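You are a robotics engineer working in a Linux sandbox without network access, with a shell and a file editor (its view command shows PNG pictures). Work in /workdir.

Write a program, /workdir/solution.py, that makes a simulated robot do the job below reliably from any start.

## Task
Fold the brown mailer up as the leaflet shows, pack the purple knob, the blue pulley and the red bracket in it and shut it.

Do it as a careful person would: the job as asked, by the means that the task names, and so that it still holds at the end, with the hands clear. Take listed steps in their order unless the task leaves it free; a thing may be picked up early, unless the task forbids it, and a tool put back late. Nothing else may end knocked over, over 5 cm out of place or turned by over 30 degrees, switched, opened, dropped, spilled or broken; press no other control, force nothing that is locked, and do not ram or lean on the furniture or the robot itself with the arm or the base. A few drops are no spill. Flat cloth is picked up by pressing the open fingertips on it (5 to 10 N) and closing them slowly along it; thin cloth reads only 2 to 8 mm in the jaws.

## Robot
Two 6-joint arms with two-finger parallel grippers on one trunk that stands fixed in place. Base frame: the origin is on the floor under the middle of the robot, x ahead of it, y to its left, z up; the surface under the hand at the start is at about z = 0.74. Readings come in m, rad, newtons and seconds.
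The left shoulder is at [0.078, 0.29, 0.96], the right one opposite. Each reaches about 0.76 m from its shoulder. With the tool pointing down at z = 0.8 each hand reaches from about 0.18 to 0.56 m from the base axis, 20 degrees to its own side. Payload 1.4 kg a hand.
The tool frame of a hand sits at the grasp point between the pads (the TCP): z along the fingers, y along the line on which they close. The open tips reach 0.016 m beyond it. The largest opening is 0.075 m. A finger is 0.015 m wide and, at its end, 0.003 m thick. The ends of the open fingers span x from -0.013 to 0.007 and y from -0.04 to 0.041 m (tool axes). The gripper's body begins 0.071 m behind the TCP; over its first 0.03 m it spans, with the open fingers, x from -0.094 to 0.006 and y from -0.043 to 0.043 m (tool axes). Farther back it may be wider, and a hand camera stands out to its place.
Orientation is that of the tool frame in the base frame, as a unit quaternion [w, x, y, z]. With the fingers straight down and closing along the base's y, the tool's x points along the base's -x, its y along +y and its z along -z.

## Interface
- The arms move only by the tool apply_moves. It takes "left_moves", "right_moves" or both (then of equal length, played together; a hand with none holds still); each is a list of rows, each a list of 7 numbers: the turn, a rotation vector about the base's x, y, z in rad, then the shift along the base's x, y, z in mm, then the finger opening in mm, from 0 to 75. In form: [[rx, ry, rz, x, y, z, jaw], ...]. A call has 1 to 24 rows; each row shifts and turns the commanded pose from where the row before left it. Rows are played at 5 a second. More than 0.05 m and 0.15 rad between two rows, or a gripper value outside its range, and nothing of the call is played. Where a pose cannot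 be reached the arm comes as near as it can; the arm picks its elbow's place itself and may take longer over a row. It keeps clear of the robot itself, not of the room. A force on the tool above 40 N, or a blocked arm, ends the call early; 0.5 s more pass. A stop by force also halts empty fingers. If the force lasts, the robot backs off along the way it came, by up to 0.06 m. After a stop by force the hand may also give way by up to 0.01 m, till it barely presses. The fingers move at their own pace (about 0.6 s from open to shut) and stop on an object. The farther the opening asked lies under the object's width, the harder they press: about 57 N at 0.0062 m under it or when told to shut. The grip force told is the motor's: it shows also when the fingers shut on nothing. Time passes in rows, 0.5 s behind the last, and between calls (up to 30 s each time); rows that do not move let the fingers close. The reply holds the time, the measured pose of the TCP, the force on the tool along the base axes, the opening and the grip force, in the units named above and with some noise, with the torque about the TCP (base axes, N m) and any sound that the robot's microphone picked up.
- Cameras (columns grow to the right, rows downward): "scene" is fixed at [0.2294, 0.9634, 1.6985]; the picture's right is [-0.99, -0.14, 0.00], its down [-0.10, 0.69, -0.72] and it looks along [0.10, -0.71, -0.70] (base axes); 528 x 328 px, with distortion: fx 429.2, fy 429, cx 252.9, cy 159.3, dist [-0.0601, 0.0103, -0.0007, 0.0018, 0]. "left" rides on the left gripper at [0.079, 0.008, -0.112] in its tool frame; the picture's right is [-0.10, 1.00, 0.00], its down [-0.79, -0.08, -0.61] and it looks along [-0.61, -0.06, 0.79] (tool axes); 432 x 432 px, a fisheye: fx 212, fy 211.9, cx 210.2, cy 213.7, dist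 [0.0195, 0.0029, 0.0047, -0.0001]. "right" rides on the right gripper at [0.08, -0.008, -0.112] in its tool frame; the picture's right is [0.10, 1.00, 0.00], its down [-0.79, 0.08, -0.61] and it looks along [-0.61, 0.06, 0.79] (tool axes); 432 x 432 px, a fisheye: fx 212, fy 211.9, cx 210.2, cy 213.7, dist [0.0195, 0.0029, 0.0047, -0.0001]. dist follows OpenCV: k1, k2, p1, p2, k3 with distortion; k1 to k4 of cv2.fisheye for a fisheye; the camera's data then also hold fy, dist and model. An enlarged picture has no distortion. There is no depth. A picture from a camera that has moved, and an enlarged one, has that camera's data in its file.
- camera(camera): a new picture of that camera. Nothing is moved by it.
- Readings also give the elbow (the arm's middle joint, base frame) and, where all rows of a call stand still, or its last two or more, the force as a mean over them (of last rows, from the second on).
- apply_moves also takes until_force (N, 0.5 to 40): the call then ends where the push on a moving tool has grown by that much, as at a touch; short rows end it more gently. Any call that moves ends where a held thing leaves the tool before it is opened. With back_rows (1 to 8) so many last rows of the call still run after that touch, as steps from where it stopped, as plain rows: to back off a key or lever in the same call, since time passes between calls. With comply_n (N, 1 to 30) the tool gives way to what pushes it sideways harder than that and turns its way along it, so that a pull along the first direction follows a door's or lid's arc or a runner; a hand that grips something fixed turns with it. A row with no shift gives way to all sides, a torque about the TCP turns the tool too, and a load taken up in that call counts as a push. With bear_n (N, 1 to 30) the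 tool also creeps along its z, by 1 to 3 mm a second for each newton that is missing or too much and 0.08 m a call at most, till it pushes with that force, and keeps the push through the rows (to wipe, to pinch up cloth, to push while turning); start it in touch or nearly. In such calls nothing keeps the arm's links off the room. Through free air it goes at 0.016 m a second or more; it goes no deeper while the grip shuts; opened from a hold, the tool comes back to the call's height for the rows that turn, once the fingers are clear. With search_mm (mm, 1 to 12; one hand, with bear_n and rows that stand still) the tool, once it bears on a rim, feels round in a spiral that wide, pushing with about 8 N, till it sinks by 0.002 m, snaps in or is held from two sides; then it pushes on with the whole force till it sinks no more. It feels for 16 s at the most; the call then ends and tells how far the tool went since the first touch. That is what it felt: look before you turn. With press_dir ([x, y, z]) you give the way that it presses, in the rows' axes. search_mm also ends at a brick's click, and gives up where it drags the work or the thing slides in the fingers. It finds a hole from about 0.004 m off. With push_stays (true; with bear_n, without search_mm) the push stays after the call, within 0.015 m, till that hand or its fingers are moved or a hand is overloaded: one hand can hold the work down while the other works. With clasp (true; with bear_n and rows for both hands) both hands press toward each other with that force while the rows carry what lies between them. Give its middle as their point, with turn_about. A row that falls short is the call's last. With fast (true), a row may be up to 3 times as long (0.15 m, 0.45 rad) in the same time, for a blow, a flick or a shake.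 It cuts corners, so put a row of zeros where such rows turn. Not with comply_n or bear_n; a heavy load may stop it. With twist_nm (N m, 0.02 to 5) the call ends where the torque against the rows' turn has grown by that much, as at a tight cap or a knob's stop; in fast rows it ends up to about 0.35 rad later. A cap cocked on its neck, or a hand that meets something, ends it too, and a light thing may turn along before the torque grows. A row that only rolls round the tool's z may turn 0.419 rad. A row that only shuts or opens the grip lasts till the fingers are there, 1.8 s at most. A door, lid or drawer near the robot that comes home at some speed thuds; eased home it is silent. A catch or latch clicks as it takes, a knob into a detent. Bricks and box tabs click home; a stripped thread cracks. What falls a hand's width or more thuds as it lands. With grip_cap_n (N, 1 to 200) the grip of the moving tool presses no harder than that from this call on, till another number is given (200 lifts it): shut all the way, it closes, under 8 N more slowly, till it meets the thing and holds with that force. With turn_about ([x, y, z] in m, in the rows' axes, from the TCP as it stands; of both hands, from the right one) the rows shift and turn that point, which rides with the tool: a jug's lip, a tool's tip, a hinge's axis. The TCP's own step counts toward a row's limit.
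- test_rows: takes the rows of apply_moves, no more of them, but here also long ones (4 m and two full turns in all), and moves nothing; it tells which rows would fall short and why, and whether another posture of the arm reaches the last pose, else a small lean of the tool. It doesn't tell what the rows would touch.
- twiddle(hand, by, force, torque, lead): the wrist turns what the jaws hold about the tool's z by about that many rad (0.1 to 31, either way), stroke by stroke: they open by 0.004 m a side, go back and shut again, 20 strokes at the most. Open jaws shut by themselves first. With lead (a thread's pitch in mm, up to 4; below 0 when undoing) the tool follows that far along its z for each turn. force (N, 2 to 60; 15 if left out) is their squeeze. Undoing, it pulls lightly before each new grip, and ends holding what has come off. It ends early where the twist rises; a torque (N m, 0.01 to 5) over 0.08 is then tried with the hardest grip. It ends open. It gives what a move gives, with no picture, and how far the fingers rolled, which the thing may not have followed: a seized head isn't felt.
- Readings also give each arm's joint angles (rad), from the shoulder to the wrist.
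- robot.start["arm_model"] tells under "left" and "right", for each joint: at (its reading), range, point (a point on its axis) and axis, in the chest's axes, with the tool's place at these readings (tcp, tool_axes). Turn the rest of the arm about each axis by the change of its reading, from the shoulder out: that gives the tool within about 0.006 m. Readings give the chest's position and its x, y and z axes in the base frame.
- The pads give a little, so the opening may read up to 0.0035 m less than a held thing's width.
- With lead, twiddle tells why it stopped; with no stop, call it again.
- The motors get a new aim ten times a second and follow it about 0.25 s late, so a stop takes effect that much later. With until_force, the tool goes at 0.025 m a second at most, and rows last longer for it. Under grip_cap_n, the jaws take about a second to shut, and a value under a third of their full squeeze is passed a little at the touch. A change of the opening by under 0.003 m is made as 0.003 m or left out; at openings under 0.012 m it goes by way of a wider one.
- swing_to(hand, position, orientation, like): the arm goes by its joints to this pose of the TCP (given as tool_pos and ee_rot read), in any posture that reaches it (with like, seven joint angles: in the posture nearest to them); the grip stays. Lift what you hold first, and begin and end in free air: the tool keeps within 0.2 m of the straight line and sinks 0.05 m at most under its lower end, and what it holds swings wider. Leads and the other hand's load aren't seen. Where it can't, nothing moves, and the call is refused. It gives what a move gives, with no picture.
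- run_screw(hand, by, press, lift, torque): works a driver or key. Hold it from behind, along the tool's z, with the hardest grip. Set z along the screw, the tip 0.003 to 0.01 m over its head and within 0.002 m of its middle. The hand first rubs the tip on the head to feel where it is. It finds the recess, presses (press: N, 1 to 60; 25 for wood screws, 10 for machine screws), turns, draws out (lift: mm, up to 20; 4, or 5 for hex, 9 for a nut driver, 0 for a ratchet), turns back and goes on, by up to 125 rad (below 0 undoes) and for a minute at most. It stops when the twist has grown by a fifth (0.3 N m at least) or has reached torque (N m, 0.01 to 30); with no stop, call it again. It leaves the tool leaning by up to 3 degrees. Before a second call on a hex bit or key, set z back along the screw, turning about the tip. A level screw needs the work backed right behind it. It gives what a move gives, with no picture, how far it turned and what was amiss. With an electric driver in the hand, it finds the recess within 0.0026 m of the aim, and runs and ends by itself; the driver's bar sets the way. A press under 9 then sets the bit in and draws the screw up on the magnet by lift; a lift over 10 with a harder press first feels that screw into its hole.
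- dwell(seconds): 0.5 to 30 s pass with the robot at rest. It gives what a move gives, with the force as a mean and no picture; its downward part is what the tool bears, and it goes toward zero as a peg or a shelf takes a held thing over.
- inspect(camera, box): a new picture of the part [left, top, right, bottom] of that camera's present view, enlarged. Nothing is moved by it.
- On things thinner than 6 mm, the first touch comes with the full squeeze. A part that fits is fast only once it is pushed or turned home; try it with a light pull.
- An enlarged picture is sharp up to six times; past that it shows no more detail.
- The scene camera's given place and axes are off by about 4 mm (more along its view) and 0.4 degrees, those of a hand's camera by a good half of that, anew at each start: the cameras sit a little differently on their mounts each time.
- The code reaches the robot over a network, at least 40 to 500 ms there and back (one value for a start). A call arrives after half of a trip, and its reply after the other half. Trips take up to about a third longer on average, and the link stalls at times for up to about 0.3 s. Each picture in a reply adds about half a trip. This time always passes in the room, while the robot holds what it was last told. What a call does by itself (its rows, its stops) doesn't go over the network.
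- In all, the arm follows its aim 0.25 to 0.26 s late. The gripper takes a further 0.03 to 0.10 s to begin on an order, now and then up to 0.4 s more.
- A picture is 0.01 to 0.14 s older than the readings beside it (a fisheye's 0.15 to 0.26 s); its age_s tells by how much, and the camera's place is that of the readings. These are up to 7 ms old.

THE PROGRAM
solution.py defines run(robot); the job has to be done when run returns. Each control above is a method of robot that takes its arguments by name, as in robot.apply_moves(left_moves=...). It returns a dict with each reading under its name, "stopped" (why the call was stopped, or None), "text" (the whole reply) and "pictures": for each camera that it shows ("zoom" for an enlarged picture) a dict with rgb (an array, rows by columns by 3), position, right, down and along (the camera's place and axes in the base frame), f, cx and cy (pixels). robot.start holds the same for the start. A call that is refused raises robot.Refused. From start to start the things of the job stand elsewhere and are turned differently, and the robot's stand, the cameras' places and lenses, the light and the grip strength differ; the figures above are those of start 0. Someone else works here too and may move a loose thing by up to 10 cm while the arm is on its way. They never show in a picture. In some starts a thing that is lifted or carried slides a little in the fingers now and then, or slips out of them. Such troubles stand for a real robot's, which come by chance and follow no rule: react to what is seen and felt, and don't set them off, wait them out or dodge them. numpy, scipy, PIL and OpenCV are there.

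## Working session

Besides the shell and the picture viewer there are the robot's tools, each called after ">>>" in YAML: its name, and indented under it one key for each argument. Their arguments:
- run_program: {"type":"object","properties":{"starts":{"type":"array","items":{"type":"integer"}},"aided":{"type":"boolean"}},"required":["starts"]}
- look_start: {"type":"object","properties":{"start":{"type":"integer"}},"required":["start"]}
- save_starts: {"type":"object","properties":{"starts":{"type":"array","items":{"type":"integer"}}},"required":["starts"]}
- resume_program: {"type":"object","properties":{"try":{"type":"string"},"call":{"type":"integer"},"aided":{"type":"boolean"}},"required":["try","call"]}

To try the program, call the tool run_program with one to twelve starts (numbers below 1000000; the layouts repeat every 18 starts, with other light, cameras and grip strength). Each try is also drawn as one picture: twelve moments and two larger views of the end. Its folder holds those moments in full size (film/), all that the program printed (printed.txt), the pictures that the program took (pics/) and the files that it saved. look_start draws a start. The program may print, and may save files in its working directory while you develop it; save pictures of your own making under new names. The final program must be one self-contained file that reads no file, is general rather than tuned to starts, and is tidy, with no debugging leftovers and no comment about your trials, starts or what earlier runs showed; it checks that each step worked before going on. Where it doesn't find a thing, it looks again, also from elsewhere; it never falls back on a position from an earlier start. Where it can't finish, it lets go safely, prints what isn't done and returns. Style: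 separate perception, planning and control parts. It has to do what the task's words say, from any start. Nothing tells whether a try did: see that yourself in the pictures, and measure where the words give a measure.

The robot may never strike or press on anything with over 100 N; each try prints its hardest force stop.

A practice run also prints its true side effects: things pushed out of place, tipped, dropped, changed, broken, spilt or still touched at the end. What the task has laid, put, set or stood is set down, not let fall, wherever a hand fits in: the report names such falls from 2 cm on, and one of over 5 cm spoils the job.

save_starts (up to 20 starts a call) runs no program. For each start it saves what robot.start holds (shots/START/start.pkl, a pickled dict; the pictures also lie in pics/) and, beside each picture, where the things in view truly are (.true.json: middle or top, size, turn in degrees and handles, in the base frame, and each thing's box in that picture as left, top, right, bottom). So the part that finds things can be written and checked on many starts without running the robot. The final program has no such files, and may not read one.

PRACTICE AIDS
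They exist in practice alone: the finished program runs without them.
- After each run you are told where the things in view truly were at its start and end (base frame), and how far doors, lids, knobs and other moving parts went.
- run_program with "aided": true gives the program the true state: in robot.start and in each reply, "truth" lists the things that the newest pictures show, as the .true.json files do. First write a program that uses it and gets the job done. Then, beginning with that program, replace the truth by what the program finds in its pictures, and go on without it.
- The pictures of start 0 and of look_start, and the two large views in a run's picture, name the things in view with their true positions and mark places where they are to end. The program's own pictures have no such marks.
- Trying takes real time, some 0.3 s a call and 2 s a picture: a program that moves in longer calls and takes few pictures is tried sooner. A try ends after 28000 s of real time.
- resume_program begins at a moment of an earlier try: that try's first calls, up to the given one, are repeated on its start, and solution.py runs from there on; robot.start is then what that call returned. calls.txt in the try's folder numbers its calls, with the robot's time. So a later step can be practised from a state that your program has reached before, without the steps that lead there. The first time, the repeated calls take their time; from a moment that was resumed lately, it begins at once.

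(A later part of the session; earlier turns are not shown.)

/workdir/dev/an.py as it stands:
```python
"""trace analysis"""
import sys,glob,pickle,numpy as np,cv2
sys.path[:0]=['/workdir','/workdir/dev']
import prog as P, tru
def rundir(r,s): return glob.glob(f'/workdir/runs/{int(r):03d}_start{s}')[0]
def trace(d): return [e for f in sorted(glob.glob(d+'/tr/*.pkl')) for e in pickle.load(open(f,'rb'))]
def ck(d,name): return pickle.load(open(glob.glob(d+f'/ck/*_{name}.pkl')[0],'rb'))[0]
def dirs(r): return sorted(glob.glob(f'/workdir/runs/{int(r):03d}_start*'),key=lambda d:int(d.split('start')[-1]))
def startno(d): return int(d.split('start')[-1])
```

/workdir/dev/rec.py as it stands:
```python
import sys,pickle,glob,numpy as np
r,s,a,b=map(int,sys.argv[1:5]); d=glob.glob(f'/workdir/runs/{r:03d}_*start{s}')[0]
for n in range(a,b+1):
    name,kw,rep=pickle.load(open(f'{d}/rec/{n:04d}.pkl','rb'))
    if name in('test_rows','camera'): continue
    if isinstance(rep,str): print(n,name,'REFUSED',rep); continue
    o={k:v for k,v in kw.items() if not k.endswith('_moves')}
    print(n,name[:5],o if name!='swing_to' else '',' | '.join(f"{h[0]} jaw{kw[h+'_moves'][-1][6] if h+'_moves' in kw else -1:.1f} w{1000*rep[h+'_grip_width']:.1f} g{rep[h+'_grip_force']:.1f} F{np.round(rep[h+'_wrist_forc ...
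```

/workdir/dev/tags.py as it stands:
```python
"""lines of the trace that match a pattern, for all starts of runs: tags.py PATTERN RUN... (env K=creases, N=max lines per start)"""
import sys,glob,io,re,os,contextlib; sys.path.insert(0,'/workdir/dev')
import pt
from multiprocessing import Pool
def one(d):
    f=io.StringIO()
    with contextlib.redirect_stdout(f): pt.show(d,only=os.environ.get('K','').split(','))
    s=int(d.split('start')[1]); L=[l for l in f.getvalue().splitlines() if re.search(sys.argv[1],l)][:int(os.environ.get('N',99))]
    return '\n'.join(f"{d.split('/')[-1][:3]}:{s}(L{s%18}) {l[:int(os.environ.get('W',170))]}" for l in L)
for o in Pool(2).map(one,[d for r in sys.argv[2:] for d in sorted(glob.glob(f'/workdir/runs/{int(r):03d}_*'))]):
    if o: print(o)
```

```bash
cd /workdir; sed -n 1,172p src/7_steps.py
```

```text
# ======================================================================================
# The steps of the job
# ======================================================================================


class LongWalls:
    """One hand steers the lid by a wing; the other holds the floor, creases the back wall and takes the front wall."""

    LIFT = 120

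    def __init__(self, bench, hand, place):
        self.bench, self.hand, self.helper, self.place = bench, hand, bench.other(hand), place
        self.grip = WingGrip(hand)

    def steer(self, back, wing=0, lid=0, twist=30, frame=None, **options):
        return self.grip.aim(self.bench.box.pose if frame is None else frame, back, wing, twist, lid, **options)

    def take_wing(self):
        self.grip = WingGrip(self.hand)
        if self.bench.box["back"] < 25:
            self.pry_wing()
        else:
            self.pinch_raised_wing()
        self.bench.confirm_hold(self.hand, "wing", ONE_CARD)

    def pry_wing(self):
        """Pries the flat wing up by its edge, slips a finger under it and pinches it."""
        bench, hand, helper, grip = self.bench, self.hand, self.helper, self.grip
        before = bench.box.pose
        bench.move({hand: [bench.reach(hand).beside(grip.pry(before, 150, 100), (-45, 0, 0), 40)],
                    helper: [bench.reach(helper).beside(pressing_lid(helper, before)[0], (-15, 50, 80), 40)]}, wait=1)
        bench.look(bench.hands)
        frame = bench.box.pose
        if not near(frame, before, 25, 10):
            raise Setback("the mailer has been moved")

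        def edge(*spot, **options):
            return grip.pry(frame, *spot, **options)

        holding = pressing_lid(helper, frame)
        bench.move({hand: [edge(145, 15), edge(145, 0, step=8), edge(145, 0, down(5))], helper: holding}, back=0)
        if bench.box[hand.own("wing")] < 9:
            seat = [edge(138, 0, (0, -3, -5)), edge(135, 0, (0, -6, -5)), edge(135, 0, (0, -9, -4)), edge(135, 0, (0, -9.5, -3))]
            arc = [edge(WING_V - 1 + 49 * cosd(angle), 49 * sind(angle), (0, -9.5, 0), 4) for angle in (4, 10, 20, 31, 42)]
            aims = seat + arc + [edge(128, 33), edge(146, 30)]
            bench.move({hand: aims, helper: [holding[-1].but(push=holding[-1].push - 0.4 * aim.push * (1, 1, 0)) for aim in aims]},
                       **hand.own_folds(wing=17))
        pinch = grip.pinch(frame)
        bench.move({hand: [edge(148, 25), grip.fork(frame, 152, 25, step=30), grip.fork(frame, 144, 2), grip.fork(frame, 143, 2, down(2)),
                           grip.fork(frame, 130, 2, (0, -3, -1), 5), grip.fork(frame, 119, 7, (0, -2, 0), 5),
                           pinch.but(jaw=8, step=5), pinch]}, wait=3, **hand.own_folds(wing=35))

    def pinch_raised_wing(self):
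        bench, hand, box = self.bench, self.hand, self.bench.box
        astride = self.grip.raising(Room(bench.mat), [box.pose], box["back"], box[hand.own("wing")], box["lid"])[0].but(jaw=44)
        off = astride.backed_off(55)
        bench.move({hand: [bench.reach(hand).beside(off, (-30, 20, 50)), off, astride, astride.but(jaw=10), astride.but(jaw=0)]}, wait=3)

    def bring_to_place(self):
        """Raises the lid clear of what stands behind it and slides the mailer to where both hands reach it well."""
        bench, hand, helper, room = self.bench, self.hand, self.helper, Room(self.bench.mat)
        self.take_wing()
        start, on_floor = bench.box.pose, pressing_floor(helper, bench.box.pose)
        bench.move({helper: [helper.aim.eased(), bench.reach(helper).beside(helper.aim, (0, 0, 25))] + on_floor})
        top = highest_back(helper, start)
        rising = [self.grip.raising(room, [start], back)[0] for back in np.linspace(20, top, 6)
                  if back > min(bench.box["back"], top - 1)]
        carrying, wing = self.grip.raising(room, [blend(start, self.place, share) for share in (0, 0.5, 1)], 55, 20)
        bench.move({hand: rising}, back=top - 6, lid=6, **hand.own_folds(wing=10))
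        bench.driver.dwell(8)
        bench.move({hand: [self.grip.raising(room, [start], (top + 55) / 2)[0], carrying]},
                   wait=2, back=50, lid=5, **hand.own_folds(wing=wing))
        bench.move({helper: [on_floor[1], bench.reach(helper).beside(on_floor[1], (10, 50, 110))]})
        for _ in range(3):
            grip = inverse(bench.box.pose) @ hand.aim.pose
            way = [shift(z=3) @ blend(bench.box.pose, self.place, share) for share in (0.1, 0.5, 0.9)] + [self.place]
            bench.move({hand: [Aim(pose @ grip, step=12) for pose in way],
                        helper: [Reach(helper, self.place).pose(LOOKOUT, step=40)]}, wait=2, pose=self.place)
            bench.look([helper], SLIGHTLY_RAISED)
            bench.expect(laid_flat(bench.box.pose))
            if near(bench.box.pose, self.place, 15, 5):
                self.grip.refit(bench.box.pose, 55, wing)
                return
        raise Setback("the mailer does not follow the hand")

    def crease_back(self):
        """Card springs back by almost half, so the wall is folded right over and pressed."""
        bench, hand, helper = self.bench, self.hand, self.helper
        reach = bench.reach(helper)
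        turn = attitude(-30, -22, 25)
        on_floor = pressing(helper, bench.box.pose, -30, 0, turn, 17)
        bench.move({helper: [reach.tip((-50, 40, 100), turn)] + on_floor})
        bench.move({hand: [self.steer(75, 12, twist=25), self.steer(94, 4, push=down(3))]}, back=94, **hand.own_folds(wing=4))
        bench.move({hand: [self.steer(96, 4, push=down(6))],
                    helper: [on_floor[1], reach.tip((-42, 0, 22), turn), reach.tip((-70, 40, 60), turn),
                             reach.tip((-100, 190, 120), attitude(-40, -15, 30))]})
        turn = attitude(-55, 0, 22)
        bench.move({hand: [self.steer(back, 0, lid, push=down(6)) for back, lid in ((110, -2), (124, -4), (138, -6))],
                    helper: [reach.tip((-40, 240, 120), turn), reach.tip((45, 220, 90), turn)]},
                   back=133, **hand.own_folds(wing=0))

        def on_wall(back, force, gap=0):
            spot = transform(panel_pose("back", {"back": back}), [BACK_U + 49, 30, -gap]) + [4 * sind(back), 0, 0]
            return reach.tip(spot, turn, push=force * np.array([-sind(back + 6), 0, cosd(back + 6)]), step=30 if gap else 8)

        bench.move({helper: [reach.tip((42, 130, 70), turn), on_wall(135, 0, 16), on_wall(136, 3)]})
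        for back, force in ((141, 7), (145, 11), (149, 15), (153, 19)):
            bench.move({helper: [on_wall(back, force)], hand: [self.steer(back, -2, -6, push=(0.35 * force, 0, -4))]},
                       wait=6, back=back - 6)
        # Meanwhile the wing is bent back: if it stayed bent from the prying, it would catch the side flap.
        bench.move({hand: [self.steer(153, -22, -6).but(push=hand.aim.push)]})
        bench.driver.dwell(8)
        bench.move({hand: [self.steer(142, 0, -6, push=down(5))],
                    helper: [on_wall(146, 0), on_wall(140, 0, 25), reach.tip((36, 130, 70), turn), reach.tip((30, 230, 100), turn)]},
                   back=136, lid=-3, back_ear=-24, back_ear_r=-24)
        bench.move({hand: [self.steer(125, 0, -4, push=down(4)), self.steer(105, 0, -3, push=down(2)), self.steer(90, 2, -1)],
                    helper: [reach.tip((-60, 250, 160), turn)]}, back=90)
        bench.look_out([helper])
        self.grip.refit(bench.box.pose, 90, 2)

    def fold_front(self):
        """The flat front wall can only be taken in the air; both hands fold it up as they set the mailer down."""
        bench, hand, helper = self.bench, self.hand, self.helper
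        if not hand.hold:
            self.take_wing()
        start = bench.box.pose
        air = shift(-10, 15 * hand.side, self.LIFT) @ self.place @ make_pose(rot_z(18 * hand.side))
        bench.move({hand: [self.steer(78, 5, frame=shift(z=20) @ start), self.steer(69, 7, frame=shift(z=50) @ start),
                           self.steer(60, 8, frame=air, step=20)],
                    helper: [Reach(helper, air).pose(viewing((-170, 270, 150), (0, 0, 40)), 46, step=40)]},
                   wait=2, pose=shift(z=-12) @ air @ tilt(10), back=70)
        bench.look([helper], IN_THE_AIR)
        level = self.fork_front()
        grip = FrontGrip(helper)
        offset, steering, folding = inverse(air) @ level, [], []
        for share in np.r_[np.linspace(0, 1, 15)[1:-2], np.linspace(0.89, 1, 5)]:
            frame = blend(air, shift(z=self.LIFT) @ self.place, ramp(share, 0.3, 0.9))
            frame = shift(z=-self.LIFT * ramp(share, 0.3, 1)) @ frame
            steering.append(self.steer(60 + 24 * share, 8 - 5 * share, frame=frame, step=40))
            frame = frame @ blend(offset, np.eye(4), min(1, 1.5 * share)) @ tilt(26 * (1 - share))
            folding.append(grip.aim(frame, np.interp(share, [0, 0.3, 0.8], [14, 50, 90]), step=40))
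        bench.move({hand: steering, helper: folding}, pose=self.place, back=84, front=90)
        # In lightly shut jaws the card can turn, so that the floor comes to lie flat.
        bench.move({hand: [self.steer(84, -10, push=down(3))], helper: [folding[-1].but(push=down(7))]},
                   wait=8, grip=8, **hand.own_folds(wing=0))
        bench.release(hand)

    def fork_front(self):
        """Takes the front wall between the open jaws; returns the mailer's frame without its tilt."""
        bench, helper = self.bench, self.helper
        turn = square_attitude(-90, -50, 22)

        def frames():
            level = bench.box.pose @ tilt(-np.degrees(np.arcsin(-bench.box.pose[2, 0])))
            return level, transform(inverse(level) @ bench.box.panel("front"), [-120, FrontGrip.SPOT * helper.side, CARD / 2])

        def fork(ahead, up, step=30):
            level, edge = frames()
            tip = [edge[0] + ahead, FrontGrip.SPOT, edge[2] + up]
            return Reach(helper, level).pose(make_pose(turn, tip - turn @ PAD_MIDDLE), 46, step=step)

        bench.move({helper: [fork(-45, 60), fork(-25, 25)]})
        bench.look([helper], IN_THE_AIR)
        level, seated = frames()[0], fork(28, 0, 10)
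        pinch = FrontGrip(helper).aim(level @ tilt(26), 14)
        bench.move({helper: [fork(-16, 2), seated]})
        bench.move({helper: [seated.towards(pinch, 0.7).but(jaw=40), pinch.but(jaw=12), pinch]},
                   wait=3, pose=level @ tilt(26), back=84, front=14)
        bench.confirm_hold(helper, "front wall", ONE_CARD)
        return level
```

```bash
cd /workdir; sed -n 412,577p src/7_steps.py; for d in runs/084_* runs/083_* runs/081_*; do echo "$d: $(grep -v 'shutting the lid' $d/printed.txt | cut -c1-130 | tr '\n' ';' | cut -c1-520)"; done | grep While
```

```text
def take_front_wall(bench, hand, v):
    grip, pose, front = FrontGrip(hand, v), bench.box.pose, bench.box["front"]
    astride = grip.aim(pose, front, jaw=40)
    off = astride.backed_off(60, 30)
    bench.move({hand: [bench.reach(hand).beside(off, (0, 130, 40)), off, astride]})
    bench.move({hand: [astride.but(jaw=12), astride.but(jaw=0), astride.but(jaw=0), grip.aim(pose, front, down(10))]}, wait=2)
    bench.confirm_hold(hand, "front wall", ONE_CARD)


def take_side_wall(bench, hand):
    reach, turn = bench.reach(hand), attitude(0, -28)
    astride = reach.tip((-5, WALL_V, 24), turn, 40, step=14)
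    bench.move({hand: [reach.tip((-40, 110, 130), turn, 40), reach.tip((-25, WALL_V, 85), turn, 40), astride,
                       astride.but(jaw=15), reach.tip((-5, WALL_V, 24), turn)]}, wait=3)
    bench.confirm_hold(hand, "side wall", DOUBLE_WALL)


def slide_by_wall(bench, hand, place):
    """Slides the box by its finished wall on this hand's side, and keeps it pressed down there."""
    helper = bench.other(hand)
    if not hand.hold:
        bench.look_out([hand])
        take_side_wall(bench, hand)
    if helper.hold:
        bench.release(helper, 36, 60)
    start, grip = bench.box.pose, inverse(bench.box.pose) @ hand.aim.pose
    lookout = Reach(helper, start).pose(LOOKOUT, helper.aim.jaw, step=40)
    bench.move({helper: [lookout]})
    way = [shift(z=3) @ start, shift(z=3) @ place, place]
    bench.move({hand: [Aim(pose @ grip, step=16) for pose in way] + [Aim(place @ grip, push=down(10))],
                helper: [Reach(helper, place).pose(LOOKOUT, helper.aim.jaw, step=16)]}, pose=place)
    bench.look([helper])


class Porter:
    """Moves the parts: out of the way before the folding, and into the box after it."""

    GRIP_HEIGHT = 2

    def __init__(self, bench, layout):
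        self.bench, self.layout = bench, layout
        self.packed, self.carried = [], None

    def others(self, part):
        return [pose for name, pose in self.bench.parts.items() if name != part.name]

    def sight(self, part, hand, within):
        """Looks for a part round the place where it should be."""
        return find_part([self.bench.driver.picture(hand)], part, ONE_SIGHTING, self.bench.parts[part.name][:3, 3], within)

    def find_dropped(self):
        if self.carried:
            self.bench.parts[self.carried.name] = Survey(self.bench).search_part(self.carried)
            self.carried = None

    def choose_grasp(self, part, box):
        """The best grasp to which the robot finds the way clear, and that way down to where the hand looks."""
        bench, pose, refused = self.bench, self.bench.parts[part.name], []
        hand, room, place = self.layout.hand_for(pose), Room(bench.mat, self.others(part), box), pose[:3, 3]
        leans = Room.LEANS + ((-12,) if box is None else ())
        bench.come_forward(bench.other(hand))
        for _ in range(12):
            grasp = room.best_grasp(hand, place, grips_of(part, pose), leans, refused)[0]
            way = grasp.way_from(hand.aim, place, Room.HOVER, Room.OPENING, 40) + [grasp.aim(place, 70, Room.OPENING)]
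            if bench.driver.is_clear(hand, way + [grasp.aim(place, 0, Room.OPENING, step=20)]):
                return grasp, way
            refused.append(grasp)
        raise Setback(f"no hand gets at the {part.name}")

    def pick(self, part, box=None):
        """Takes the part from the table and returns the grasp."""
        bench = self.bench
        for _ in range(6):
            believed = bench.parts[part.name]
            grasp, way = self.choose_grasp(part, box)
            bench.move({grasp.hand: way}, wait=2)
            seen = self.sight(part, grasp.hand, 160)
            if seen is not None:
                bench.parts[part.name] = seen
                yaw, ahead = min(grips_of(part, seen), key=lambda grip: abs(grip[0] - grasp.yaw))
                if np.linalg.norm((seen - believed)[:3, 3]) < 15 and abs(yaw - grasp.yaw) < 20:
                    grasp = replace(grasp, yaw=yaw, ahead=ahead)
                    if self.grip(part, grasp):
                        return grasp
            bench.move({grasp.hand: [way[-2]]})
            if seen is None:
                bench.parts[part.name] = Survey(bench).search_part(part)
        raise Setback(f"the {part.name} cannot be taken")

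    def grip(self, part, grasp):
        """Tells whether the jaws hold the part; they shut lightly first, so that a miss does not fling it."""
        bench, hand, place = self.bench, grasp.hand, self.bench.parts[part.name][:3, 3]
        astride = grasp.aim(place, self.GRIP_HEIGHT, Room.OPENING, step=8)
        bench.move({hand: [grasp.aim(place, 35, Room.OPENING), astride]}, wait=1)
        bench.move({hand: [astride.but(jaw=0)]}, wait=6, grip=10)
        if not A_PART[0] < hand.width < A_PART[1]:
            bench.move({hand: [astride, astride, grasp.aim(place, 35, Room.OPENING)]})
            return False
        bench.move({hand: [hand.aim]}, wait=2)
        self.carried = part
        bench.confirm_hold(hand, part.name, A_PART)
        return True

    def set_down(self, part, grasp, place, yaw, floor=0):
        """Lowers the held part until it stands, opens the jaws a little, leaves and looks where it is."""
        bench, hand = self.bench, grasp.hand
        height = floor + self.GRIP_HEIGHT
        bench.move({hand: [grasp.aim(place, height + 22, step=14), grasp.aim(place, height, step=6),
                           grasp.aim(place, height, push=down(4))]}, wait=1)
        opened = grasp.aim(place, height, hand.width + 9)
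        hand.hold = None
        bench.move({hand: [opened.but(jaw=0), opened, opened, grasp.aim(place, 40, opened.jaw, step=12),
                           grasp.aim(place, Room.HOVER, opened.jaw)]}, wait=2)
        bench.parts[part.name] = on_table(*place[:2], yaw)
        seen = self.sight(part, hand, 80)
        if seen is not None:
            bench.parts[part.name], self.carried = seen, None

    def clear_the_way(self):
        self.find_dropped()
        for part in PARTS * 2:
            if self.layout.in_the_way(part, self.bench.parts[part.name]):
                self.put_aside(part)
                self.find_dropped()

    def put_aside(self, part):
        bench = self.bench
        grasp = self.pick(part)
        origin = bench.parts[part.name]
        spot, setting = self.layout.waiting_place(grasp, origin[:3, 3], self.others(part))
        for height in (Room(bench.mat).carrying_height(origin[:3, 3], spot), Room.HOVER):
            lifted = grasp.aim(origin[:3, 3], height, step=14)
            way = [lifted] + setting.way_from(lifted, spot, height, step=20)
            if bench.driver.is_clear(grasp.hand, way):
                break
        bench.move({grasp.hand: way})
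        self.set_down(part, setting, spot, heading(origin) + setting.yaw - grasp.yaw)

    def is_inside(self, part):
        u, v, _ = transform(inverse(self.bench.box.pose), self.bench.parts[part.name][:3, 3])
        return abs(u) < BACK_U and abs(v) < WING_V

    def pack_all(self):
        self.find_dropped()
        for part in PARTS[len(self.packed):]:
            if not self.is_inside(part):
                self.put_in(part)
                self.find_dropped()
            if not self.is_inside(part):
                raise Setback(f"the {part.name} did not land in the box")
            self.packed.append(part)

    def put_in(self, part):
        bench = self.bench
        bench.move({hand: [beside_box(hand, bench.box.pose, Room.OPENING)] for hand in bench.hands})
        grasp = self.pick(part, bench.box.pose)
        hand, helper, origin = grasp.hand, bench.other(grasp.hand), bench.parts[part.name]
        bench.move({hand: [grasp.aim(origin[:3, 3], Room.HOVER, step=14), beside_box(hand, bench.box.pose)]})
        bench.look_out([helper])
        placing, place = packing_grasp(grasp, bench.box.pose, part.slot)
        bench.move({helper: [beside_box(helper, bench.box.pose, Room.OPENING)]})
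        bench.move({hand: [placing.aim(place - 6 * bench.box.pose[:3, 0], 80, step=20)]})
        self.set_down(part, placing, place, heading(origin) + placing.yaw - grasp.yaw, CARD)
        bench.move({hand: [beside_box(hand, bench.box.pose, hand.aim.jaw)]})


runs/084_start206: While folding the first side: the right inner wall does not turn down;While folding the first side: the right inner wall does not turn down;While folding the first side: the right inner wall does not turn down;While folding the first side: the right inner wall does not turn down;t 439.7 calls 346 cpu 43;
runs/084_start207: While folding the second side: the right inner wall does not turn down;While folding the second side: the right inner wall does not turn down;While folding the second side: the right inner wall does not turn down;While folding the second side: the right inner wall does not turn down;t 532.0 calls 356 cpu 41;
runs/084_start213: While folding the front wall: the mailer is not to be made out;While packing the parts: stopped in row 8 (left hand): the force on the tool passed its limit at 40 N (the readings are from after;While packing the parts: the blue pulley is not in sight;While recovering: the mailer is not to be made out;t 1105.1 calls 671 cpu 87;
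runs/084_start438927: While folding the second side: stopped in row 8 (left hand): the arm was blocked; the commanded pose is now the measured one;While recovering: the mailer is not to be made out;t 957.8 calls 584 cpu 77;
runs/084_start536523: While folding the back wall: the right hand missed the wing: it closed to 0.0 mm;While folding the back wall: stopped in row 3 (left hand): the force on the tool passed its limit at 40 N (the readings are from a;While folding the front wall: the mailer is not to be made out;While folding the front wall: the mailer is not to be made out;t 1225.9 calls 779 cpu 85;
runs/083_start206: While folding the first side: the right inner wall does not turn down;While folding the first side: the right inner wall did not go down: the jaws closed to 49.8 mm;While folding the first side: stopped in row 8 (right hand): the force on the tool passed its limit at 40 N (the readings are from;While folding the first side: stopped in row 8 (right hand): the force on the tool passed its limit at 41 N (the readings are from;t 506.0 calls 369 cpu 40;
runs/083_start207: While folding the second side: the right inner wall does not turn down;While folding the second side: the right inner wall does not turn down;While folding the second side: the right inner wall did not go down: the jaws closed to 15.0 mm;While folding the second side: the right inner wall did not go down: the jaws closed to 2.1 mm;t 589.4 calls 382 cpu 38;
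runs/083_start213: While folding the front wall: the mailer is not to be made out;t 1035.8 calls 601 cpu 65;
runs/081_start400620: While folding the back wall: an arm would meet the robot or the other arm;While folding the back wall: the right hand missed the wing: it closed to 44.2 mm;While recovering: an arm would meet the robot or the other arm;While folding the back wall: an arm would meet the robot or the other arm;While recovering: an arm would meet the robot or the other arm;While folding the back wall: an arm would meet the robot or the other arm;While recovering: an arm would meet the robot or the other arm;t 165.3 calls 134 cpu 11;
runs/081_start986244: While folding the front wall: stopped in row 18 (left hand): the force on the tool passed its limit at 40 N (the readings are from;While recovering: stopped in row 6 (left hand): the force on the tool passed its limit at 48 N (the readings are from after the st;While folding the front wall: the right hand missed the wing: it closed to 0.0 mm;t 778.6 calls 525 cpu 30;
```

```bash
cd /workdir; cat dev/lk.py; python3 dev/pt.py 84 213 0 900 | grep -n -E "fold_front|SETBACK|fork_front|crease_back" | cut -c1-200 | head -40; grep -n "def convincing" -B3 -A12 src/3_perception.py
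```

```text
"""overlay of looks: lk.py RUN:START:CALL ... (yellow = belief, magenta = truth put in the belief's frame)"""
import sys; sys.path.insert(0,'/workdir/dev')
import an,tru,pt,numpy as np; P=an.P
import glob,pickle,functools
@functools.lru_cache(None)
def gains(d,n):
    job=pickle.load(open(sorted(glob.glob(d+"/ck/*.pkl"))[0],"rb"))[0]; return getattr(job.bench.hands[n=="right"],"gains",1.0)
def looks(d):
    raws=[]
    for e,m,tb in pt.truths(d):
        if e['kind']=='raw': raws.append(e)
        elif e['kind']=='look':
            pics=[P.Picture(r["data"],e["hands"][n]["camera"],gains(d,n)) for n,r in zip(e['eyes'],raws[-len(e['eyes']):])]
            yield e,pics,tb
if __name__=='__main__':
    ims=[]
    for a in sys.argv[1:]:
        r,s,c=map(int,a.split(':'))
        for e,pics,tb in looks(an.rundir(r,s)):
            if e['call']==c:
                bel=P.Box(*e['box'])
                for p in pics: ims.append(tru.overlay(P,p,[bel],2,a)[400:864,150:750])
    tru.sheet(ims,min(len(ims),3))
43:134 215s crease_back:1712 T(379,113,-6) d[4,-2,0,0,0,0] B50 L3 |L e-6,2,-1 r1 w0.0 |R e-6,-2,-7 r2 w2.2
44:136 217s crease_back:1713 T(379,113,-6) d[4,-2,0,0,0,0] B89/94 L5/2 wR5 |R e2,0,-3 r1 w2.2
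45:138 221s crease_back:1714 T(378,112,-6) d[3,-2,0,0,0,0] |L e0,-1,-2 r0 w0.0 |R e1,-2,-5 r1 w2.2
46:140 224s crease_back:1718 T(374,113,-6) d[-1,-2,0,0,0,0] B133 L-1 wR1 |L e1,-2,0 r0 w0.0 |R e-2,-1,-2 r1 w2.2
47:142 227s crease_back:1726 T(375,113,-6) d[0,-2,0,0,0,0] |L e-3,0,0 r0 w0.0 |R e-3,-1,-3 r1 w2.2
48:144 229s crease_back:1728 T(373,113,-6) d[-2,-2,0,0,0,1] B138 be-4/0 beR-4/0 |L e-2,1,-2 r1 w0.0 |R e-1,-3,-1 r0 w2.2
49:146 232s crease_back:1728 T(372,114,-5) d[-3,-1,0,0,0,1] B141 be-10/0 beR-10/0 |L e-3,1,-1 r1 w0.0 |R e0,-3,-1 r0 w2.2
50:148 234s crease_back:1728 T(372,114,-6) d[-3,-1,0,0,0,1] B144 wR-2 be-17/0 beR-17/0 |L e-4,1,-2 r1 w0.0 |R e1,-3,1 r2 w2.2
51:150 237s crease_back:1728 T(372,114,-6) d[-3,-1,0,0,0,1] B148 be-26/0 beR-26/0 |L e-5,2,-3 r1 w0.0 |R e2,-3,3 r4 w2.2
52:152 239s crease_back:1731 T(372,114,-4) d[-3,-1,0,0,0,2] wR-20/0 be-31/0 beR-31/0 |R e5,-5,1 r1 w2.2
53:155 252s crease_back:1733 T(371,113,-4) d[-4,-2,0,0,0,3] B142/136 L-6/-3 wR2 be-23 beR-23 |L e1,1,-2 r0 w0.0 |R e-3,-3,-5 r1 w2.2
54:157 255s crease_back:1736 T(378,115,-6) d[3,0,3,2,0,0] B90 L-1 |L e0,0,-2 r1 w0.0 |R e0,-4,-4 r1 w2.2
55:159 257s crease_back:1738 T(379,115,-6) d[3,1,4,2,0,0] |L e1,0,-1 r1 w0.0 |R e0,-4,-3 r1 w2.2
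56:160 257s LOOK crease_back:1738 T(379,115,-6) d[3,5,4,2,0,0] fit 129 0.93
59:162 262s fold_front:1748 T(403,98,-37) d[28,16,6,-3,3,-14] B74/70 wR-5/2 |L e0,0,-1 r7 w45.7 |R e0,-3,-5 r1 w2.2
60:163 262s LOOK fold_front:1752 T(403,98,-37) d[4,-1,1,0,-1,0] wR-5/2 fit 89 0.98
61:165 266s fork_front:1782 T(403,98,-37) d[4,-1,1,0,-1,-1] |L e1,-1,-3 r16 w45.7 |R e2,-3,-6 r1 w2.2
62:166 266s LOOK fork_front:1783 T(403,98,-37) d[4,-1,1,0,-1,-1] wR-5/2 fit 33 0.97
63:   # 166 SETBACK Setback('the mailer is not to be made out')
70:180 294s fold_front:1748 T(412,100,-38) d[35,21,12,-1,0,-15] |L e-1,-2,-6 r6 w45.7 |R e3,-3,-4 r1 w2.2
71:181 294s LOOK fold_front:1752 T(412,100,-38) d[-1,-1,3,-1,0,-1] wR-5/-12 fit 59 0.98
72:183 298s fork_front:1782 T(412,99,-38) d[-1,-1,3,-1,0,-1] |L e0,-2,-3 r16 w45.7 |R e4,-2,-4 r1 w2.2
73:184 298s LOOK fork_front:1783 T(412,99,-38) d[2,2,-1,0,-1,0] wR-5/-12 fit 97 0.95
74:186 301s fork_front:1786 T(414,99,-38) d[3,2,0,0,0,-1] |L e2,-1,1 r9 w45.7 |R e4,-2,-4 r1 w2.2
75:188 304s fork_front:1787 T(418,93,-39) d[3,-1,4,-2,9,-3] B95/84 wR-8/-12 |L e1,-3,7 r7 w2.5 |R e4,-3,-4 r2 w2.2
76:190 309s fold_front:1762 T(395,109,-8) d[15,0,4,-2,0,-3] F87/90 B85 wR0/-12 |L e12,-1,2 r4 w2.5 |R e2,2,5 r1 w2.2
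77:192 313s fold_front:1764 T(394,110,-8) d[14,1,0,0,0,-3] wR-11/0 |L e8,-1,-1 r3 w3.2 |R e3,-3,-3 r1 w2.9
78:194 316s fold_front:1766 T(394,110,-7) d[14,2,0,0,0,-2] wR-2 be-19/-23 |L e9,-2,-1 r3 w2.5 |R e1,-1,1 r0 w29.5
179:   # 379 SETBACK Setback('stopped in row 8 (left hand): the force on the tool passed its limit at 40 N (the readings are from after the stop); the commanded pose is now the measured one')
202:   # 435 SETBACK Setback('the blue pulley is not in sight')
267:   # 577 SETBACK Setback('a wing has met the top of its wall')
295:   # 638 SETBACK Setback('the mailer is not to be made out')
301:   # 650 SETBACK Setback('the mailer is not to be made out')
310:   # 665 SETBACK Setback('the left hand missed the front wall: it closed to 0.0 mm')
241-    return guess.placed(best @ guess.pose)
242-
243-
244:def convincing(sighting, hits=45):
245-    return sighting.hits >= hits and sighting.agreement >= 0.62
246-
247-
248-def merit_of(sighting):
249-    return sighting.hits * sighting.agreement
250-
251-
252-def scan_folds(pictures, box, creases):
253-    """Swings one crease after another through its range, and keeps the angles that plainly cover more card."""
254-    def score(option):
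255-        return card_score(pictures, OUTLINE.polygons(option))
256-
```

```bash
cd /workdir; awk '/^class Layout/{p=1} p' src/5_planning.py; K= W=120 N=2 python3 dev/tags.py ' fork_front:.*\|| LOOK fork_front' 81 76 84 | awk '{print $1,$4,$5,$6,$(NF-2),$(NF-1),$NF}' | paste - - | cut -c1-170
```

```text
class Layout:
    """Which hand leads, where the mailer lies for each side and for packing, and where the parts can wait."""

    FOLDING_X, PACKING_X = 395, 372
    FLAPS = prism([(u, side * v) for u, v in ((-120, 152), (-58, 222), (58, 222), (120, 152)) for side in (1, -1)], 0, 0)
    HAND_ROOM = prism(itertools.product((-130, 120), (0, 275)), 0, 0)

    def __init__(self, hands, mat, start):
        self.hands, self.mat, self.start, self.blank = hands, mat, start, TableMap()
        for polygon in OUTLINE.polygons(Box(start)):
            self.blank.mark_hull(polygon)
        self.leader, self.follower = max(itertools.permutations(hands), key=lambda pair: self.lead_margin(*pair, start))
        self.first, self.second = (self.folding_place(hand) for hand in (self.leader, self.follower))
        self.packing = on_table(self.PACKING_X, np.clip((self.first + self.second)[1, 3] / 2, -50, 50))
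        self.busy = TableMap()
        for before, after in ((start, self.first), (self.first, self.second), (self.second, self.packing)):
            for share in np.linspace(0.1, 1, 10):
                self.busy.mark_hull(transform(blend(before, after, share), self.FLAPS))
        for hand, place in ((self.leader, self.first), (self.follower, self.second)):
            self.busy.mark_hull(transform(Reach(hand, place).frame, self.HAND_ROOM))
        points = np.vstack([transform(aim.pose, hand_points(aim.jaw)) for aim in self.wing_aims(self.leader, start)])
        self.busy.mark_hull(points[points[:, 2] < TABLE + PART_HEIGHT + 10])

    @staticmethod
    def wing_aims(hand, start):
        grip = WingGrip(hand)
        return [grip.pry(start, 146, 0), grip.fork(start, 150, 30), grip.fork(start, 143, 2), grip.pinch(start),
                grip.aim(start, 75, 18, 20)]

    def lead_margin(self, hand, helper, start):
        room = Room(self.mat)
        return min(room.margin(hand, self.wing_aims(hand, start)),
                   room.margin(helper, pressing_lid(helper, start)[:1] + pressing_floor(helper, start)[:2]) + 10)

    def folding_place(self, hand):
        """Near the robot's middle, with bare mat under the flaps and nothing under the hand that folds a flap and its ears."""
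        def zone(us, vs):
            return np.array([(u, hand.side * v, 0) for u in range(*us, 15) for v in range(*vs, 10)])

        free = self.mat.with_near_side()
        zones = ((self.mat, zone((-90, 91), (-240, 231)), 1), (free, zone((-90, 91), (240, 351)), 1),
                 (free, zone((105, 136), (-90, 251)), 2), (free, zone((150, 196), (130, 251)), 0.5))

        def cost(place):
            taken = sum(weight * np.sum(area.depth(transform(place, points)) < 5) for area, points, weight in zones) / 900
            x, y = place[:2, 3]
            awkward = [(self.FOLDING_X - x) / 220, y / 1500, max(0, -hand.side * y - 90) / 350, heading(place) / 150]
            return taken + np.sum(np.square(awkward))

        return min((on_table(self.FOLDING_X - nearer, y, hand.side * yaw)
                    for nearer in (0, 15) for y in range(-180, 181, 5) for yaw in (0, 5)), key=cost)

    def hand_for(self, pose):
        return self.hands[int(pose[1, 3] < self.packing[1, 3])]

    def in_the_way(self, part, pose):
        later = Room(self.mat, box=self.packing)
        return (self.busy.depth(pose[:3, 3]) > -PART_RADIUS
                or later.best_grasp(self.hand_for(pose), pose[:3, 3], grips_of(part, pose))[1] < 0)

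    def waiting_place(self, grasp, origin, others):
        """A free place near by, out of the way, where the part can be taken again; and how to set it down there."""
        hand, spots = grasp.hand, TableMap.CELLS[::2, ::2].reshape(-1, 2)
        reach = np.linalg.norm(spots - hand.kinematics.points[0, :2], axis=1)
        spots = spots[(reach < 590) & (spots[:, 0] > 210) & (hand.side * (spots[:, 1] - self.packing[1, 3]) > 170)]
        free = np.min([self.mat.depth(spots), -self.busy.depth(spots), -self.blank.depth(spots)]
                      + [np.linalg.norm(spots - other[:2, 3], axis=1) - 45 for other in others], 0) - PART_RADIUS
        merits = np.minimum(free, 15) - np.linalg.norm(spots - origin[:2], axis=1) / 40
        later, options = Room(self.mat, others, self.packing), []
        for index in np.argsort(-merits)[:40]:
            setting, margin = later.best_grasp(hand, spots[index], [(yaw, grasp.ahead) for yaw in ANY_YAW], (grasp.lean,))
            options.append((min(margin, free[index]), spots[index], setting))
            if options[-1][0] > 10:
                break
        return max(options, key=lambda option: option[0])[1:]


081:177401(L11) fork_front:1756 |L e1,2,-5 e-3,1,-4 r8 w45.4	081:177401(L11) LOOK fork_front:1757 fit fit 105 0.74
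081:189854(L8) fork_front:1756 |L e-2,0,-4 e3,-1,-5 r1 w2.3	081:189854(L8) LOOK fork_front:1757 fit fit 58 0.67
081:22273(L7) fork_front:1756 |L e1,2,-5 e1,0,-6 r15 w46.5	081:22273(L7) LOOK fork_front:1757 fit fit 118 0.79
081:455041(L1) fork_front:1756 |L e-2,0,-4 e2,0,-5 r1 w2.0	081:455041(L1) LOOK fork_front:1757 fit fit 86 0.70
081:533036(L2) fork_front:1756 |L e-2,1,-4 e3,0,-5 r1 w2.0	081:533036(L2) LOOK fork_front:1757 fit fit 92 0.68
081:536523(L15) fork_front:1756 |L e-1,-4,-4 e1,-1,-6 r1 w2.2	081:536523(L15) LOOK fork_front:1757 fit fit 76 0.94
081:566752(L4) fork_front:1756 |L e-1,0,-4 e3,0,-6 r1 w2.0	081:566752(L4) LOOK fork_front:1757 fit fit 87 0.76
081:598641(L15) fork_front:1756 |L e0,-3,-4 e2,-2,-5 r1 w2.0	081:598641(L15) LOOK fork_front:1757 fit fit 164 0.94
081:628812(L0) fork_front:1756 |L e4,0,-6 e-2,-2,-3 r1 w46.1	081:628812(L0) LOOK fork_front:1757 fit fit 110 0.81
081:660019(L13) fork_front:1756 |L e1,2,-8 e0,4,-3 r17 w46.2	081:660019(L13) LOOK fork_front:1757 fit fit 102 0.71
081:986244(L6) fork_front:1756 |L e-2,-2,-3 e1,-1,-6 r1 w2.0	081:986244(L6) LOOK fork_front:1757 fit fit 71 0.75
076:237782(L2) fork_front:1756 T(431,-47,-36) d[29,-12,3,0,0,-4] e1,-1,-7 r1 w2.0	076:237782(L2) LOOK fork_front:1757 T(431,-47,-36) fit 81 0.72
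076:281749(L13) fork_front:1756 T(410,-88,32) d[-2,5,-2,0,-1,1] e0,3,-2 r7 w46.3	076:281749(L13) LOOK fork_front:1757 T(410,-88,32) fit 112 0.81
076:334011(L3) fork_front:1756 T(419,18,-34) d[15,-11,-1,-1,-2,-2] e0,-1,-5 r1 w2.1	076:334011(L3) LOOK fork_front:1757 T(419,18,-34) fit 79 0.78
076:352130(L14) fork_front:1756 T(405,61,-31) d[-6,0,-2,0,-1,0] e1,-1,-8 r1 w2.0	076:352130(L14) LOOK fork_front:1757 T(405,61,-31) fit 75 0.74
076:357327(L9) fork_front:1756 T(416,-18,35) d[3,2,-2,0,-1,0] e-3,1,-5 r1 w45.9	076:357327(L9) LOOK fork_front:1757 T(416,-18,35) fit 99 0.80
076:438927(L15) fork_front:1756 T(411,41,-36) d[15,-2,1,0,-2,0] e3,-1,-6 r1 w2.0	076:438927(L15) LOOK fork_front:1757 T(411,41,-36) fit 131 0.96
076:461440(L10) fork_front:1756 T(418,117,-41) d[2,9,-6,-3,1,-9] e0,-1,-8 r1 w2.1	076:461440(L10) LOOK fork_front:1757 T(418,117,-41) fit 114 0.72
076:495030(L12) fork_front:1756 T(411,6,-35) d[-7,10,-2,-1,-1,-3] e2,-1,-6 r1 w2.1	076:495030(L12) LOOK fork_front:1757 T(411,6,-35) fit 86 0.75
076:518722(L16) fork_front:1756 T(413,14,35) d[0,5,0,0,-1,2] e-2,-1,-5 r1 w46.6	076:518722(L16) LOOK fork_front:1757 T(413,14,35) fit 99 0.82
076:548295(L15) fork_front:1756 T(417,51,-36) d[17,0,2,0,-1,0] e1,0,-5 r1 w2.0	076:548295(L15) LOOK fork_front:1757 T(416,51,-36) fit 130 0.98
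076:64049(L5) fork_front:1756 T(411,-40,-31) d[0,-4,-1,0,-1,0] e1,-1,-6 r1 w2.0	076:64049(L5) LOOK fork_front:1757 T(411,-40,-31) fit 104 0.81
076:889613(L17) fork_front:1756 T(421,-103,41) d[9,6,-3,1,-1,3] e-2,2,-2 r18 w45.9	076:889613(L17) LOOK fork_front:1757 T(421,-103,41) fit 134 0.77
084:200(L2) fork_front:1782 T(418,-47,-38) d[5,-4,-5,0,-2,-2] e4,0,-6 r1 w2.1	084:200(L2) LOOK fork_front:1783 T(418,-47,-38) fit 87 0.78
084:201(L3) fork_front:1782 T(423,18,-32) d[14,-8,3,0,-1,-1] e3,0,-5 r1 w2.2	084:201(L3) LOOK fork_front:1783 T(423,18,-32) fit 133 0.84
084:202(L4) fork_front:1782 T(430,18,-36) d[4,15,0,-1,0,-2] e3,0,-6 r1 w2.2	084:202(L4) LOOK fork_front:1783 T(430,18,-36) fit 95 0.77
084:206(L8) fork_front:1782 T(414,8,-33) d[-6,9,0,0,-1,-1] e2,-1,-4 r1 w2.2	084:206(L8) LOOK fork_front:1783 T(414,8,-33) fit 82 0.72
084:207(L9) fork_front:1782 T(433,-15,40) d[12,-8,-2,1,-2,2] e-2,4,-7 r0 w45.6	084:207(L9) LOOK fork_front:1783 T(433,-15,40) fit 93 0.78
084:209(L11) fork_front:1782 T(413,-78,35) d[3,14,-3,0,-1,1] e-2,6,-5 r9 w46.3	084:209(L11) LOOK fork_front:1783 T(413,-78,35) fit 111 0.74
084:213(L15) fork_front:1782 T(403,98,-37) d[4,-1,1,0,-1,-1] e2,-3,-6 r1 w2.2	084:213(L15) LOOK fork_front:1783 T(403,98,-37) fit 33 0.97
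084:215(L17) fork_front:1782 T(405,-80,38) d[-5,16,-5,0,-2,2] e-1,1,-1 r11 w46.0	084:215(L17) LOOK fork_front:1783 T(405,-80,38) fit 111 0.79
084:281749(L13) fork_front:1782 T(407,-87,31) d[-1,5,-3,0,-1,1] e-3,3,-4 r6 w45.8	084:281749(L13) LOOK fork_front:1783 T(407,-87,31) fit 97 0.79
084:438927(L15) fork_front:1782 T(410,85,-36) d[12,-4,-1,0,-1,0] e2,-1,-4 r1 w2.0	084:438927(L15) LOOK fork_front:1783 T(410,85,-36) fit 141 0.92
084:495030(L12) fork_front:1782 T(413,8,-32) d[-10,6,-1,0,-1,0] e2,-2,-4 r1 w2.1	084:495030(L12) LOOK fork_front:1783 T(413,8,-32) fit 84 0.76
084:536523(L15) fork_front:1782 T(415,83,-37) d[17,-3,3,-1,-1,-2] e1,-2,-4 r1 w2.2	084:536523(L15) LOOK fork_front:1783 T(415,83,-37) fit 35 0.97
```

```bash
cd /workdir; python3 dev/pt.py 84 213 360 470 | cut -c1-190; sed -n 150,207p src/6_bench.py; python3 dev/rec.py 84 213 375 380 | cut -c1-250
```

```text
360 601s LOOK put_in:2190 T(374,52,1) d[5,2,0,0,0,0] F90 B90 o90 oR90 t80 tR82 i99 iR97 fe90 feR90 be90 beR90 fit 164 0.90
362 605s put_in:2192 T(374,52,1) d[5,2,0,0,0,0] |L e-4,1,-4 r1 w43.9 |R e0,-3,-1 r1 w64.4
364 609s put_in:2193 T(374,52,1) d[5,2,0,0,0,0] |L e-2,0,-1 r1 w43.9
366 612s set_down:2139 T(374,52,1) d[5,2,0,0,0,0] |L e-3,2,-1 r1 w43.9
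368 616s set_down:2143 T(374,52,1) d[5,2,0,0,0,0] |L e0,0,0 r0 w52.9
371 619s put_in:2195 T(374,52,1) d[5,2,0,0,0,0] |L e-1,-1,-2 r0 w52.9
373 621s put_in:2186 T(374,52,1) d[5,2,0,0,0,0] |L e-1,0,-2 r0 w64.1 |R e1,-3,-1 r0 w64.4
376 625s pick:2107 T(374,52,1) d[5,2,0,0,0,0] |L e-3,-2,-3 r1 w64.1
   # 379 apply_moves stop stopped in row 8 (left hand): the force on the tool passed its limit at 40 N (the readings are from after the stop); the commanded pose is now the measured one hear
379 628s grip:2125 T(374,52,1) d[5,2,0,0,0,0] |L e0,0,0 r0 w64.1
   # 379 SETBACK Setback('stopped in row 8 (left hand): the force on the tool passed its limit at 40 N (the readings are from after the stop); the commanded pose is now the measured one')
381 631s withdraw:1489 T(374,52,1) d[6,2,0,0,0,0] |L e-3,0,0 r0 w74.9 |R e1,1,1 r0 w74.9
383 636s take_stock:1506 T(374,52,1) d[5,2,0,0,0,0] |L e0,1,-1 r0 w74.9 |R e2,0,-2 r0 w74.9
387 638s LOOK take_stock:1506 T(374,52,1) d[4,0,0,0,0,0] fit 336 0.88
389 643s pack:2437 T(374,52,1) d[4,0,0,0,0,0] |L e0,0,-2 r0 w74.9 |R e1,0,-1 r0 w74.9
391 643s LOOK pack:2437 T(374,52,1) d[4,-3,0,0,0,0] fit 314 0.86
393 648s put_in:2186 T(374,52,1) d[5,-3,0,0,0,0] |L e-1,0,-2 r1 w63.0 |R e0,0,-1 r0 w63.0
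396 653s pick:2107 T(374,52,1) d[5,-3,0,0,0,0] |L e-1,0,-1 r0 w63.0
399 656s grip:2125 T(374,52,1) d[5,-3,0,0,0,0] |L e-4,-2,0 r0 w62.6
401 659s grip:2126 T(374,52,1) d[5,-3,0,0,0,0] |L e-2,-2,0 r0 w41.0
403 661s grip:2130 T(374,52,1) d[5,-3,0,0,0,0] |L e-2,-2,1 r0 w40.7
405 665s put_in:2189 T(374,52,1) d[5,-3,0,0,0,0] |L e-2,0,-2 r0 w40.7
407 669s put_in:2190 T(374,52,1) d[4,-3,0,0,0,0] |L e-3,0,-2 r0 w40.7 |R e0,1,-2 r0 w63.0
408 669s LOOK put_in:2190 T(374,52,1) d[6,1,0,0,0,0] fit 170 0.92
410 673s put_in:2192 T(374,52,1) d[6,1,0,0,0,0] |L e-2,-1,-2 r0 w40.7 |R e-1,-2,-2 r0 w63.0
412 677s put_in:2193 T(374,52,1) d[6,1,0,0,0,0] |L e-1,1,-2 r0 w40.7
414 680s set_down:2139 T(374,52,1) d[6,1,0,0,0,0] |L e-4,2,2 r1 w40.7
416 684s set_down:2143 T(374,52,1) d[6,1,0,0,0,0] |L e-1,0,-1 r0 w49.7
419 688s put_in:2195 T(374,52,1) d[6,1,0,0,0,0] |L e-1,-2,-2 r0 w49.7
421 690s search_part:1612 T(374,52,1) d[6,1,0,0,0,0] |L e-1,-1,-2 r1 w74.9 |R e-2,-1,-1 r0 w74.9
425 693s search_part:1612 T(374,52,1) d[6,1,0,0,0,0] |L e-2,0,-2 r0 w74.9 |R e0,-1,-2 r0 w74.9
429 698s search_part:1612 T(374,52,1) d[6,1,0,0,0,0] |L e2,0,0 r0 w74.9 |R e0,0,-1 r0 w74.9
433 704s search_part:1612 T(374,52,1) d[6,1,0,0,0,0] |L e-4,-1,-1 r0 w74.9 |R e-2,0,0 r0 w74.9
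   # 435 SETBACK Setback('the blue pulley is not in sight')
437 708s withdraw:1489 T(374,52,1) d[6,1,0,0,0,0] |L e1,0,1 r15 w74.9 |R e1,-1,1 r16 w74.9
439 714s take_stock:1506 T(374,52,1) d[6,1,0,0,0,0] |L e-1,1,-4 r1 w74.9 |R e-1,0,-3 r1 w74.9
441 714s LOOK take_stock:1506 T(374,52,1) d[5,0,0,0,0,0] fit 340 0.90
443 719s pack:2437 T(374,52,1) d[5,0,0,0,0,0] |L e-1,1,-4 r1 w74.9 |R e-1,-1,-4 r1 w74.9
445 719s LOOK pack:2437 T(374,52,1) d[4,-2,0,0,0,0] fit 315 0.86
447 724s search_part:1612 T(374,52,1) d[4,-2,0,0,0,0] |L e-1,1,0 r0 w74.9 |R e-1,0,1 r0 w74.9
451 727s search_part:1612 T(374,52,1) d[4,-2,0,0,0,0] |L e-1,2,-1 r0 w74.9 |R e-2,-1,-1 r0 w74.9
455 732s search_part:1612 T(374,52,1) d[4,-2,0,0,0,0] |L e0,0,-1 r0 w74.9 |R e-1,0,-1 r0 w74.9
459 737s put_in:2186 T(374,52,1) d[4,-2,0,0,0,0] |L e-2,2,-3 r1 w63.7 |R e-1,2,-3 r0 w65.2
462 742s pick:2107 T(374,52,1) d[4,-2,0,0,0,0] |R e-1,1,-3 r0 w65.2
465 745s grip:2125 T(374,52,1) d[4,-2,0,0,0,0] |R e0,0,-2 r0 w65.2
467 748s grip:2126 T(374,52,1) d[4,-2,0,0,0,0] |R e-1,1,-3 r0 w43.9
469 750s grip:2130 T(374,52,1) d[4,-2,0,0,0,0] |R e-1,1,-3 r0 w43.6
                misses[hand] = hand.arm.forget_worst()
            if len(misses.get(hand, [])) < 4 or misses[hand].max() > 6:
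                raise Setback("the pictures of the flat mailer disagree")
        for picture in self.pictures:
            bench.mat.mark_bare_mat(picture)
        for polygon in OUTLINE.polygons(bench.box):
            bench.mat.mark_hull(polygon, grow=1)

    def centre_of_views(self):
        """Where both arms will work, as far as the mailer is still seen well from there."""
        middle = self.bench.box.pose[:2, 3] + (30, 0)
        offset = np.clip(middle, (330, -60), (405, 100)) - middle
        return on_table(*middle + offset / max(1, np.linalg.norm(offset) / 90))

    def sight_blank(self, picture, spans):
        """The flat mailer where a hand's picture shows it, or None."""
        for searched in (False, True):
            guess = search_box([picture], self.bench.box, spans, (30, 30, 16)) if searched else self.bench.box
            sighting = fit_box([picture], guess, UNCALIBRATED, reaches=self.FIRST_REACHES)
            if sighting.hits >= 75 and sighting.agreement >= 0.72:
                return sighting.box
        return None

    def find_blank(self):
        """The scene camera places the mailer best, where a hand's camera bears it out."""
        bench, spans = self.bench, (150, 300, 48)
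        bench.box = Box(on_table(325, 50))
        scene = bench.driver.scene_picture()
        from_scene = fit_box([scene], search_box([scene], bench.box, spans, (30, 30, 16)), reaches=(12, 8, 5, 3, 3))
        from_hand = next(filter(None, (self.sight_blank(bench.driver.picture(hand), spans) for hand in bench.hands)), None)
        if convincing(from_scene) and (not from_hand or np.linalg.norm((from_hand.pose - from_scene.box.pose)[:3, 3]) < 70):
            bench.box = Box(laid_flat(from_scene.box.pose))
        elif from_hand:
            bench.box = Box(laid_flat(from_hand.pose))
        else:
            raise Setback("the flat mailer is not in sight")

    def find_parts(self):
        for part in PARTS:
            pose = find_part(self.pictures, part, SEVERAL_SIGHTINGS)
            self.bench.parts[part.name] = self.search_part(part) if pose is None else pose
            self.bench.mat.mark_hull(transform(self.bench.parts[part.name], part.hull), grow=2)

    def search_part(self, part):
        """Looks over the table from one place after another."""
        bench, pictures = self.bench, []
        for hand in bench.hands:
            bench.come_forward(hand)
        for x, y, yaw in ((330, 230, 0), (330, 330, 40), (300, 200, -50), (260, 330, 70)):
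            bench.move({hand: [Reach(hand, on_table(0, 0)).pose(make_pose(attitude(yaw), (x, y, 250)), 75, step=40)]
                        for hand in bench.hands})
            pictures += [bench.driver.picture(hand) for hand in bench.hands]
            pose = find_part(pictures, part, SEVERAL_SIGHTINGS)
            if pose is not None:
                return pose
        raise Setback(f"the {part.name} is not in sight")


376 apply {} l jaw64.0 w64.1 g0.1 F[-2 -1  2] | r jaw64.0 w64.4 g0.1 F[-2  0  0]  
379 apply {} l jaw64.0 w64.1 g0.0 F[ 0 -1  2] | r jaw64.0 w64.4 g0.1 F[0 0 0] stopped in row 8 (left hand): the force on the tool passed its limit at 40 N (the readings are from after the stop); the commanded pose is now the measured one 
```

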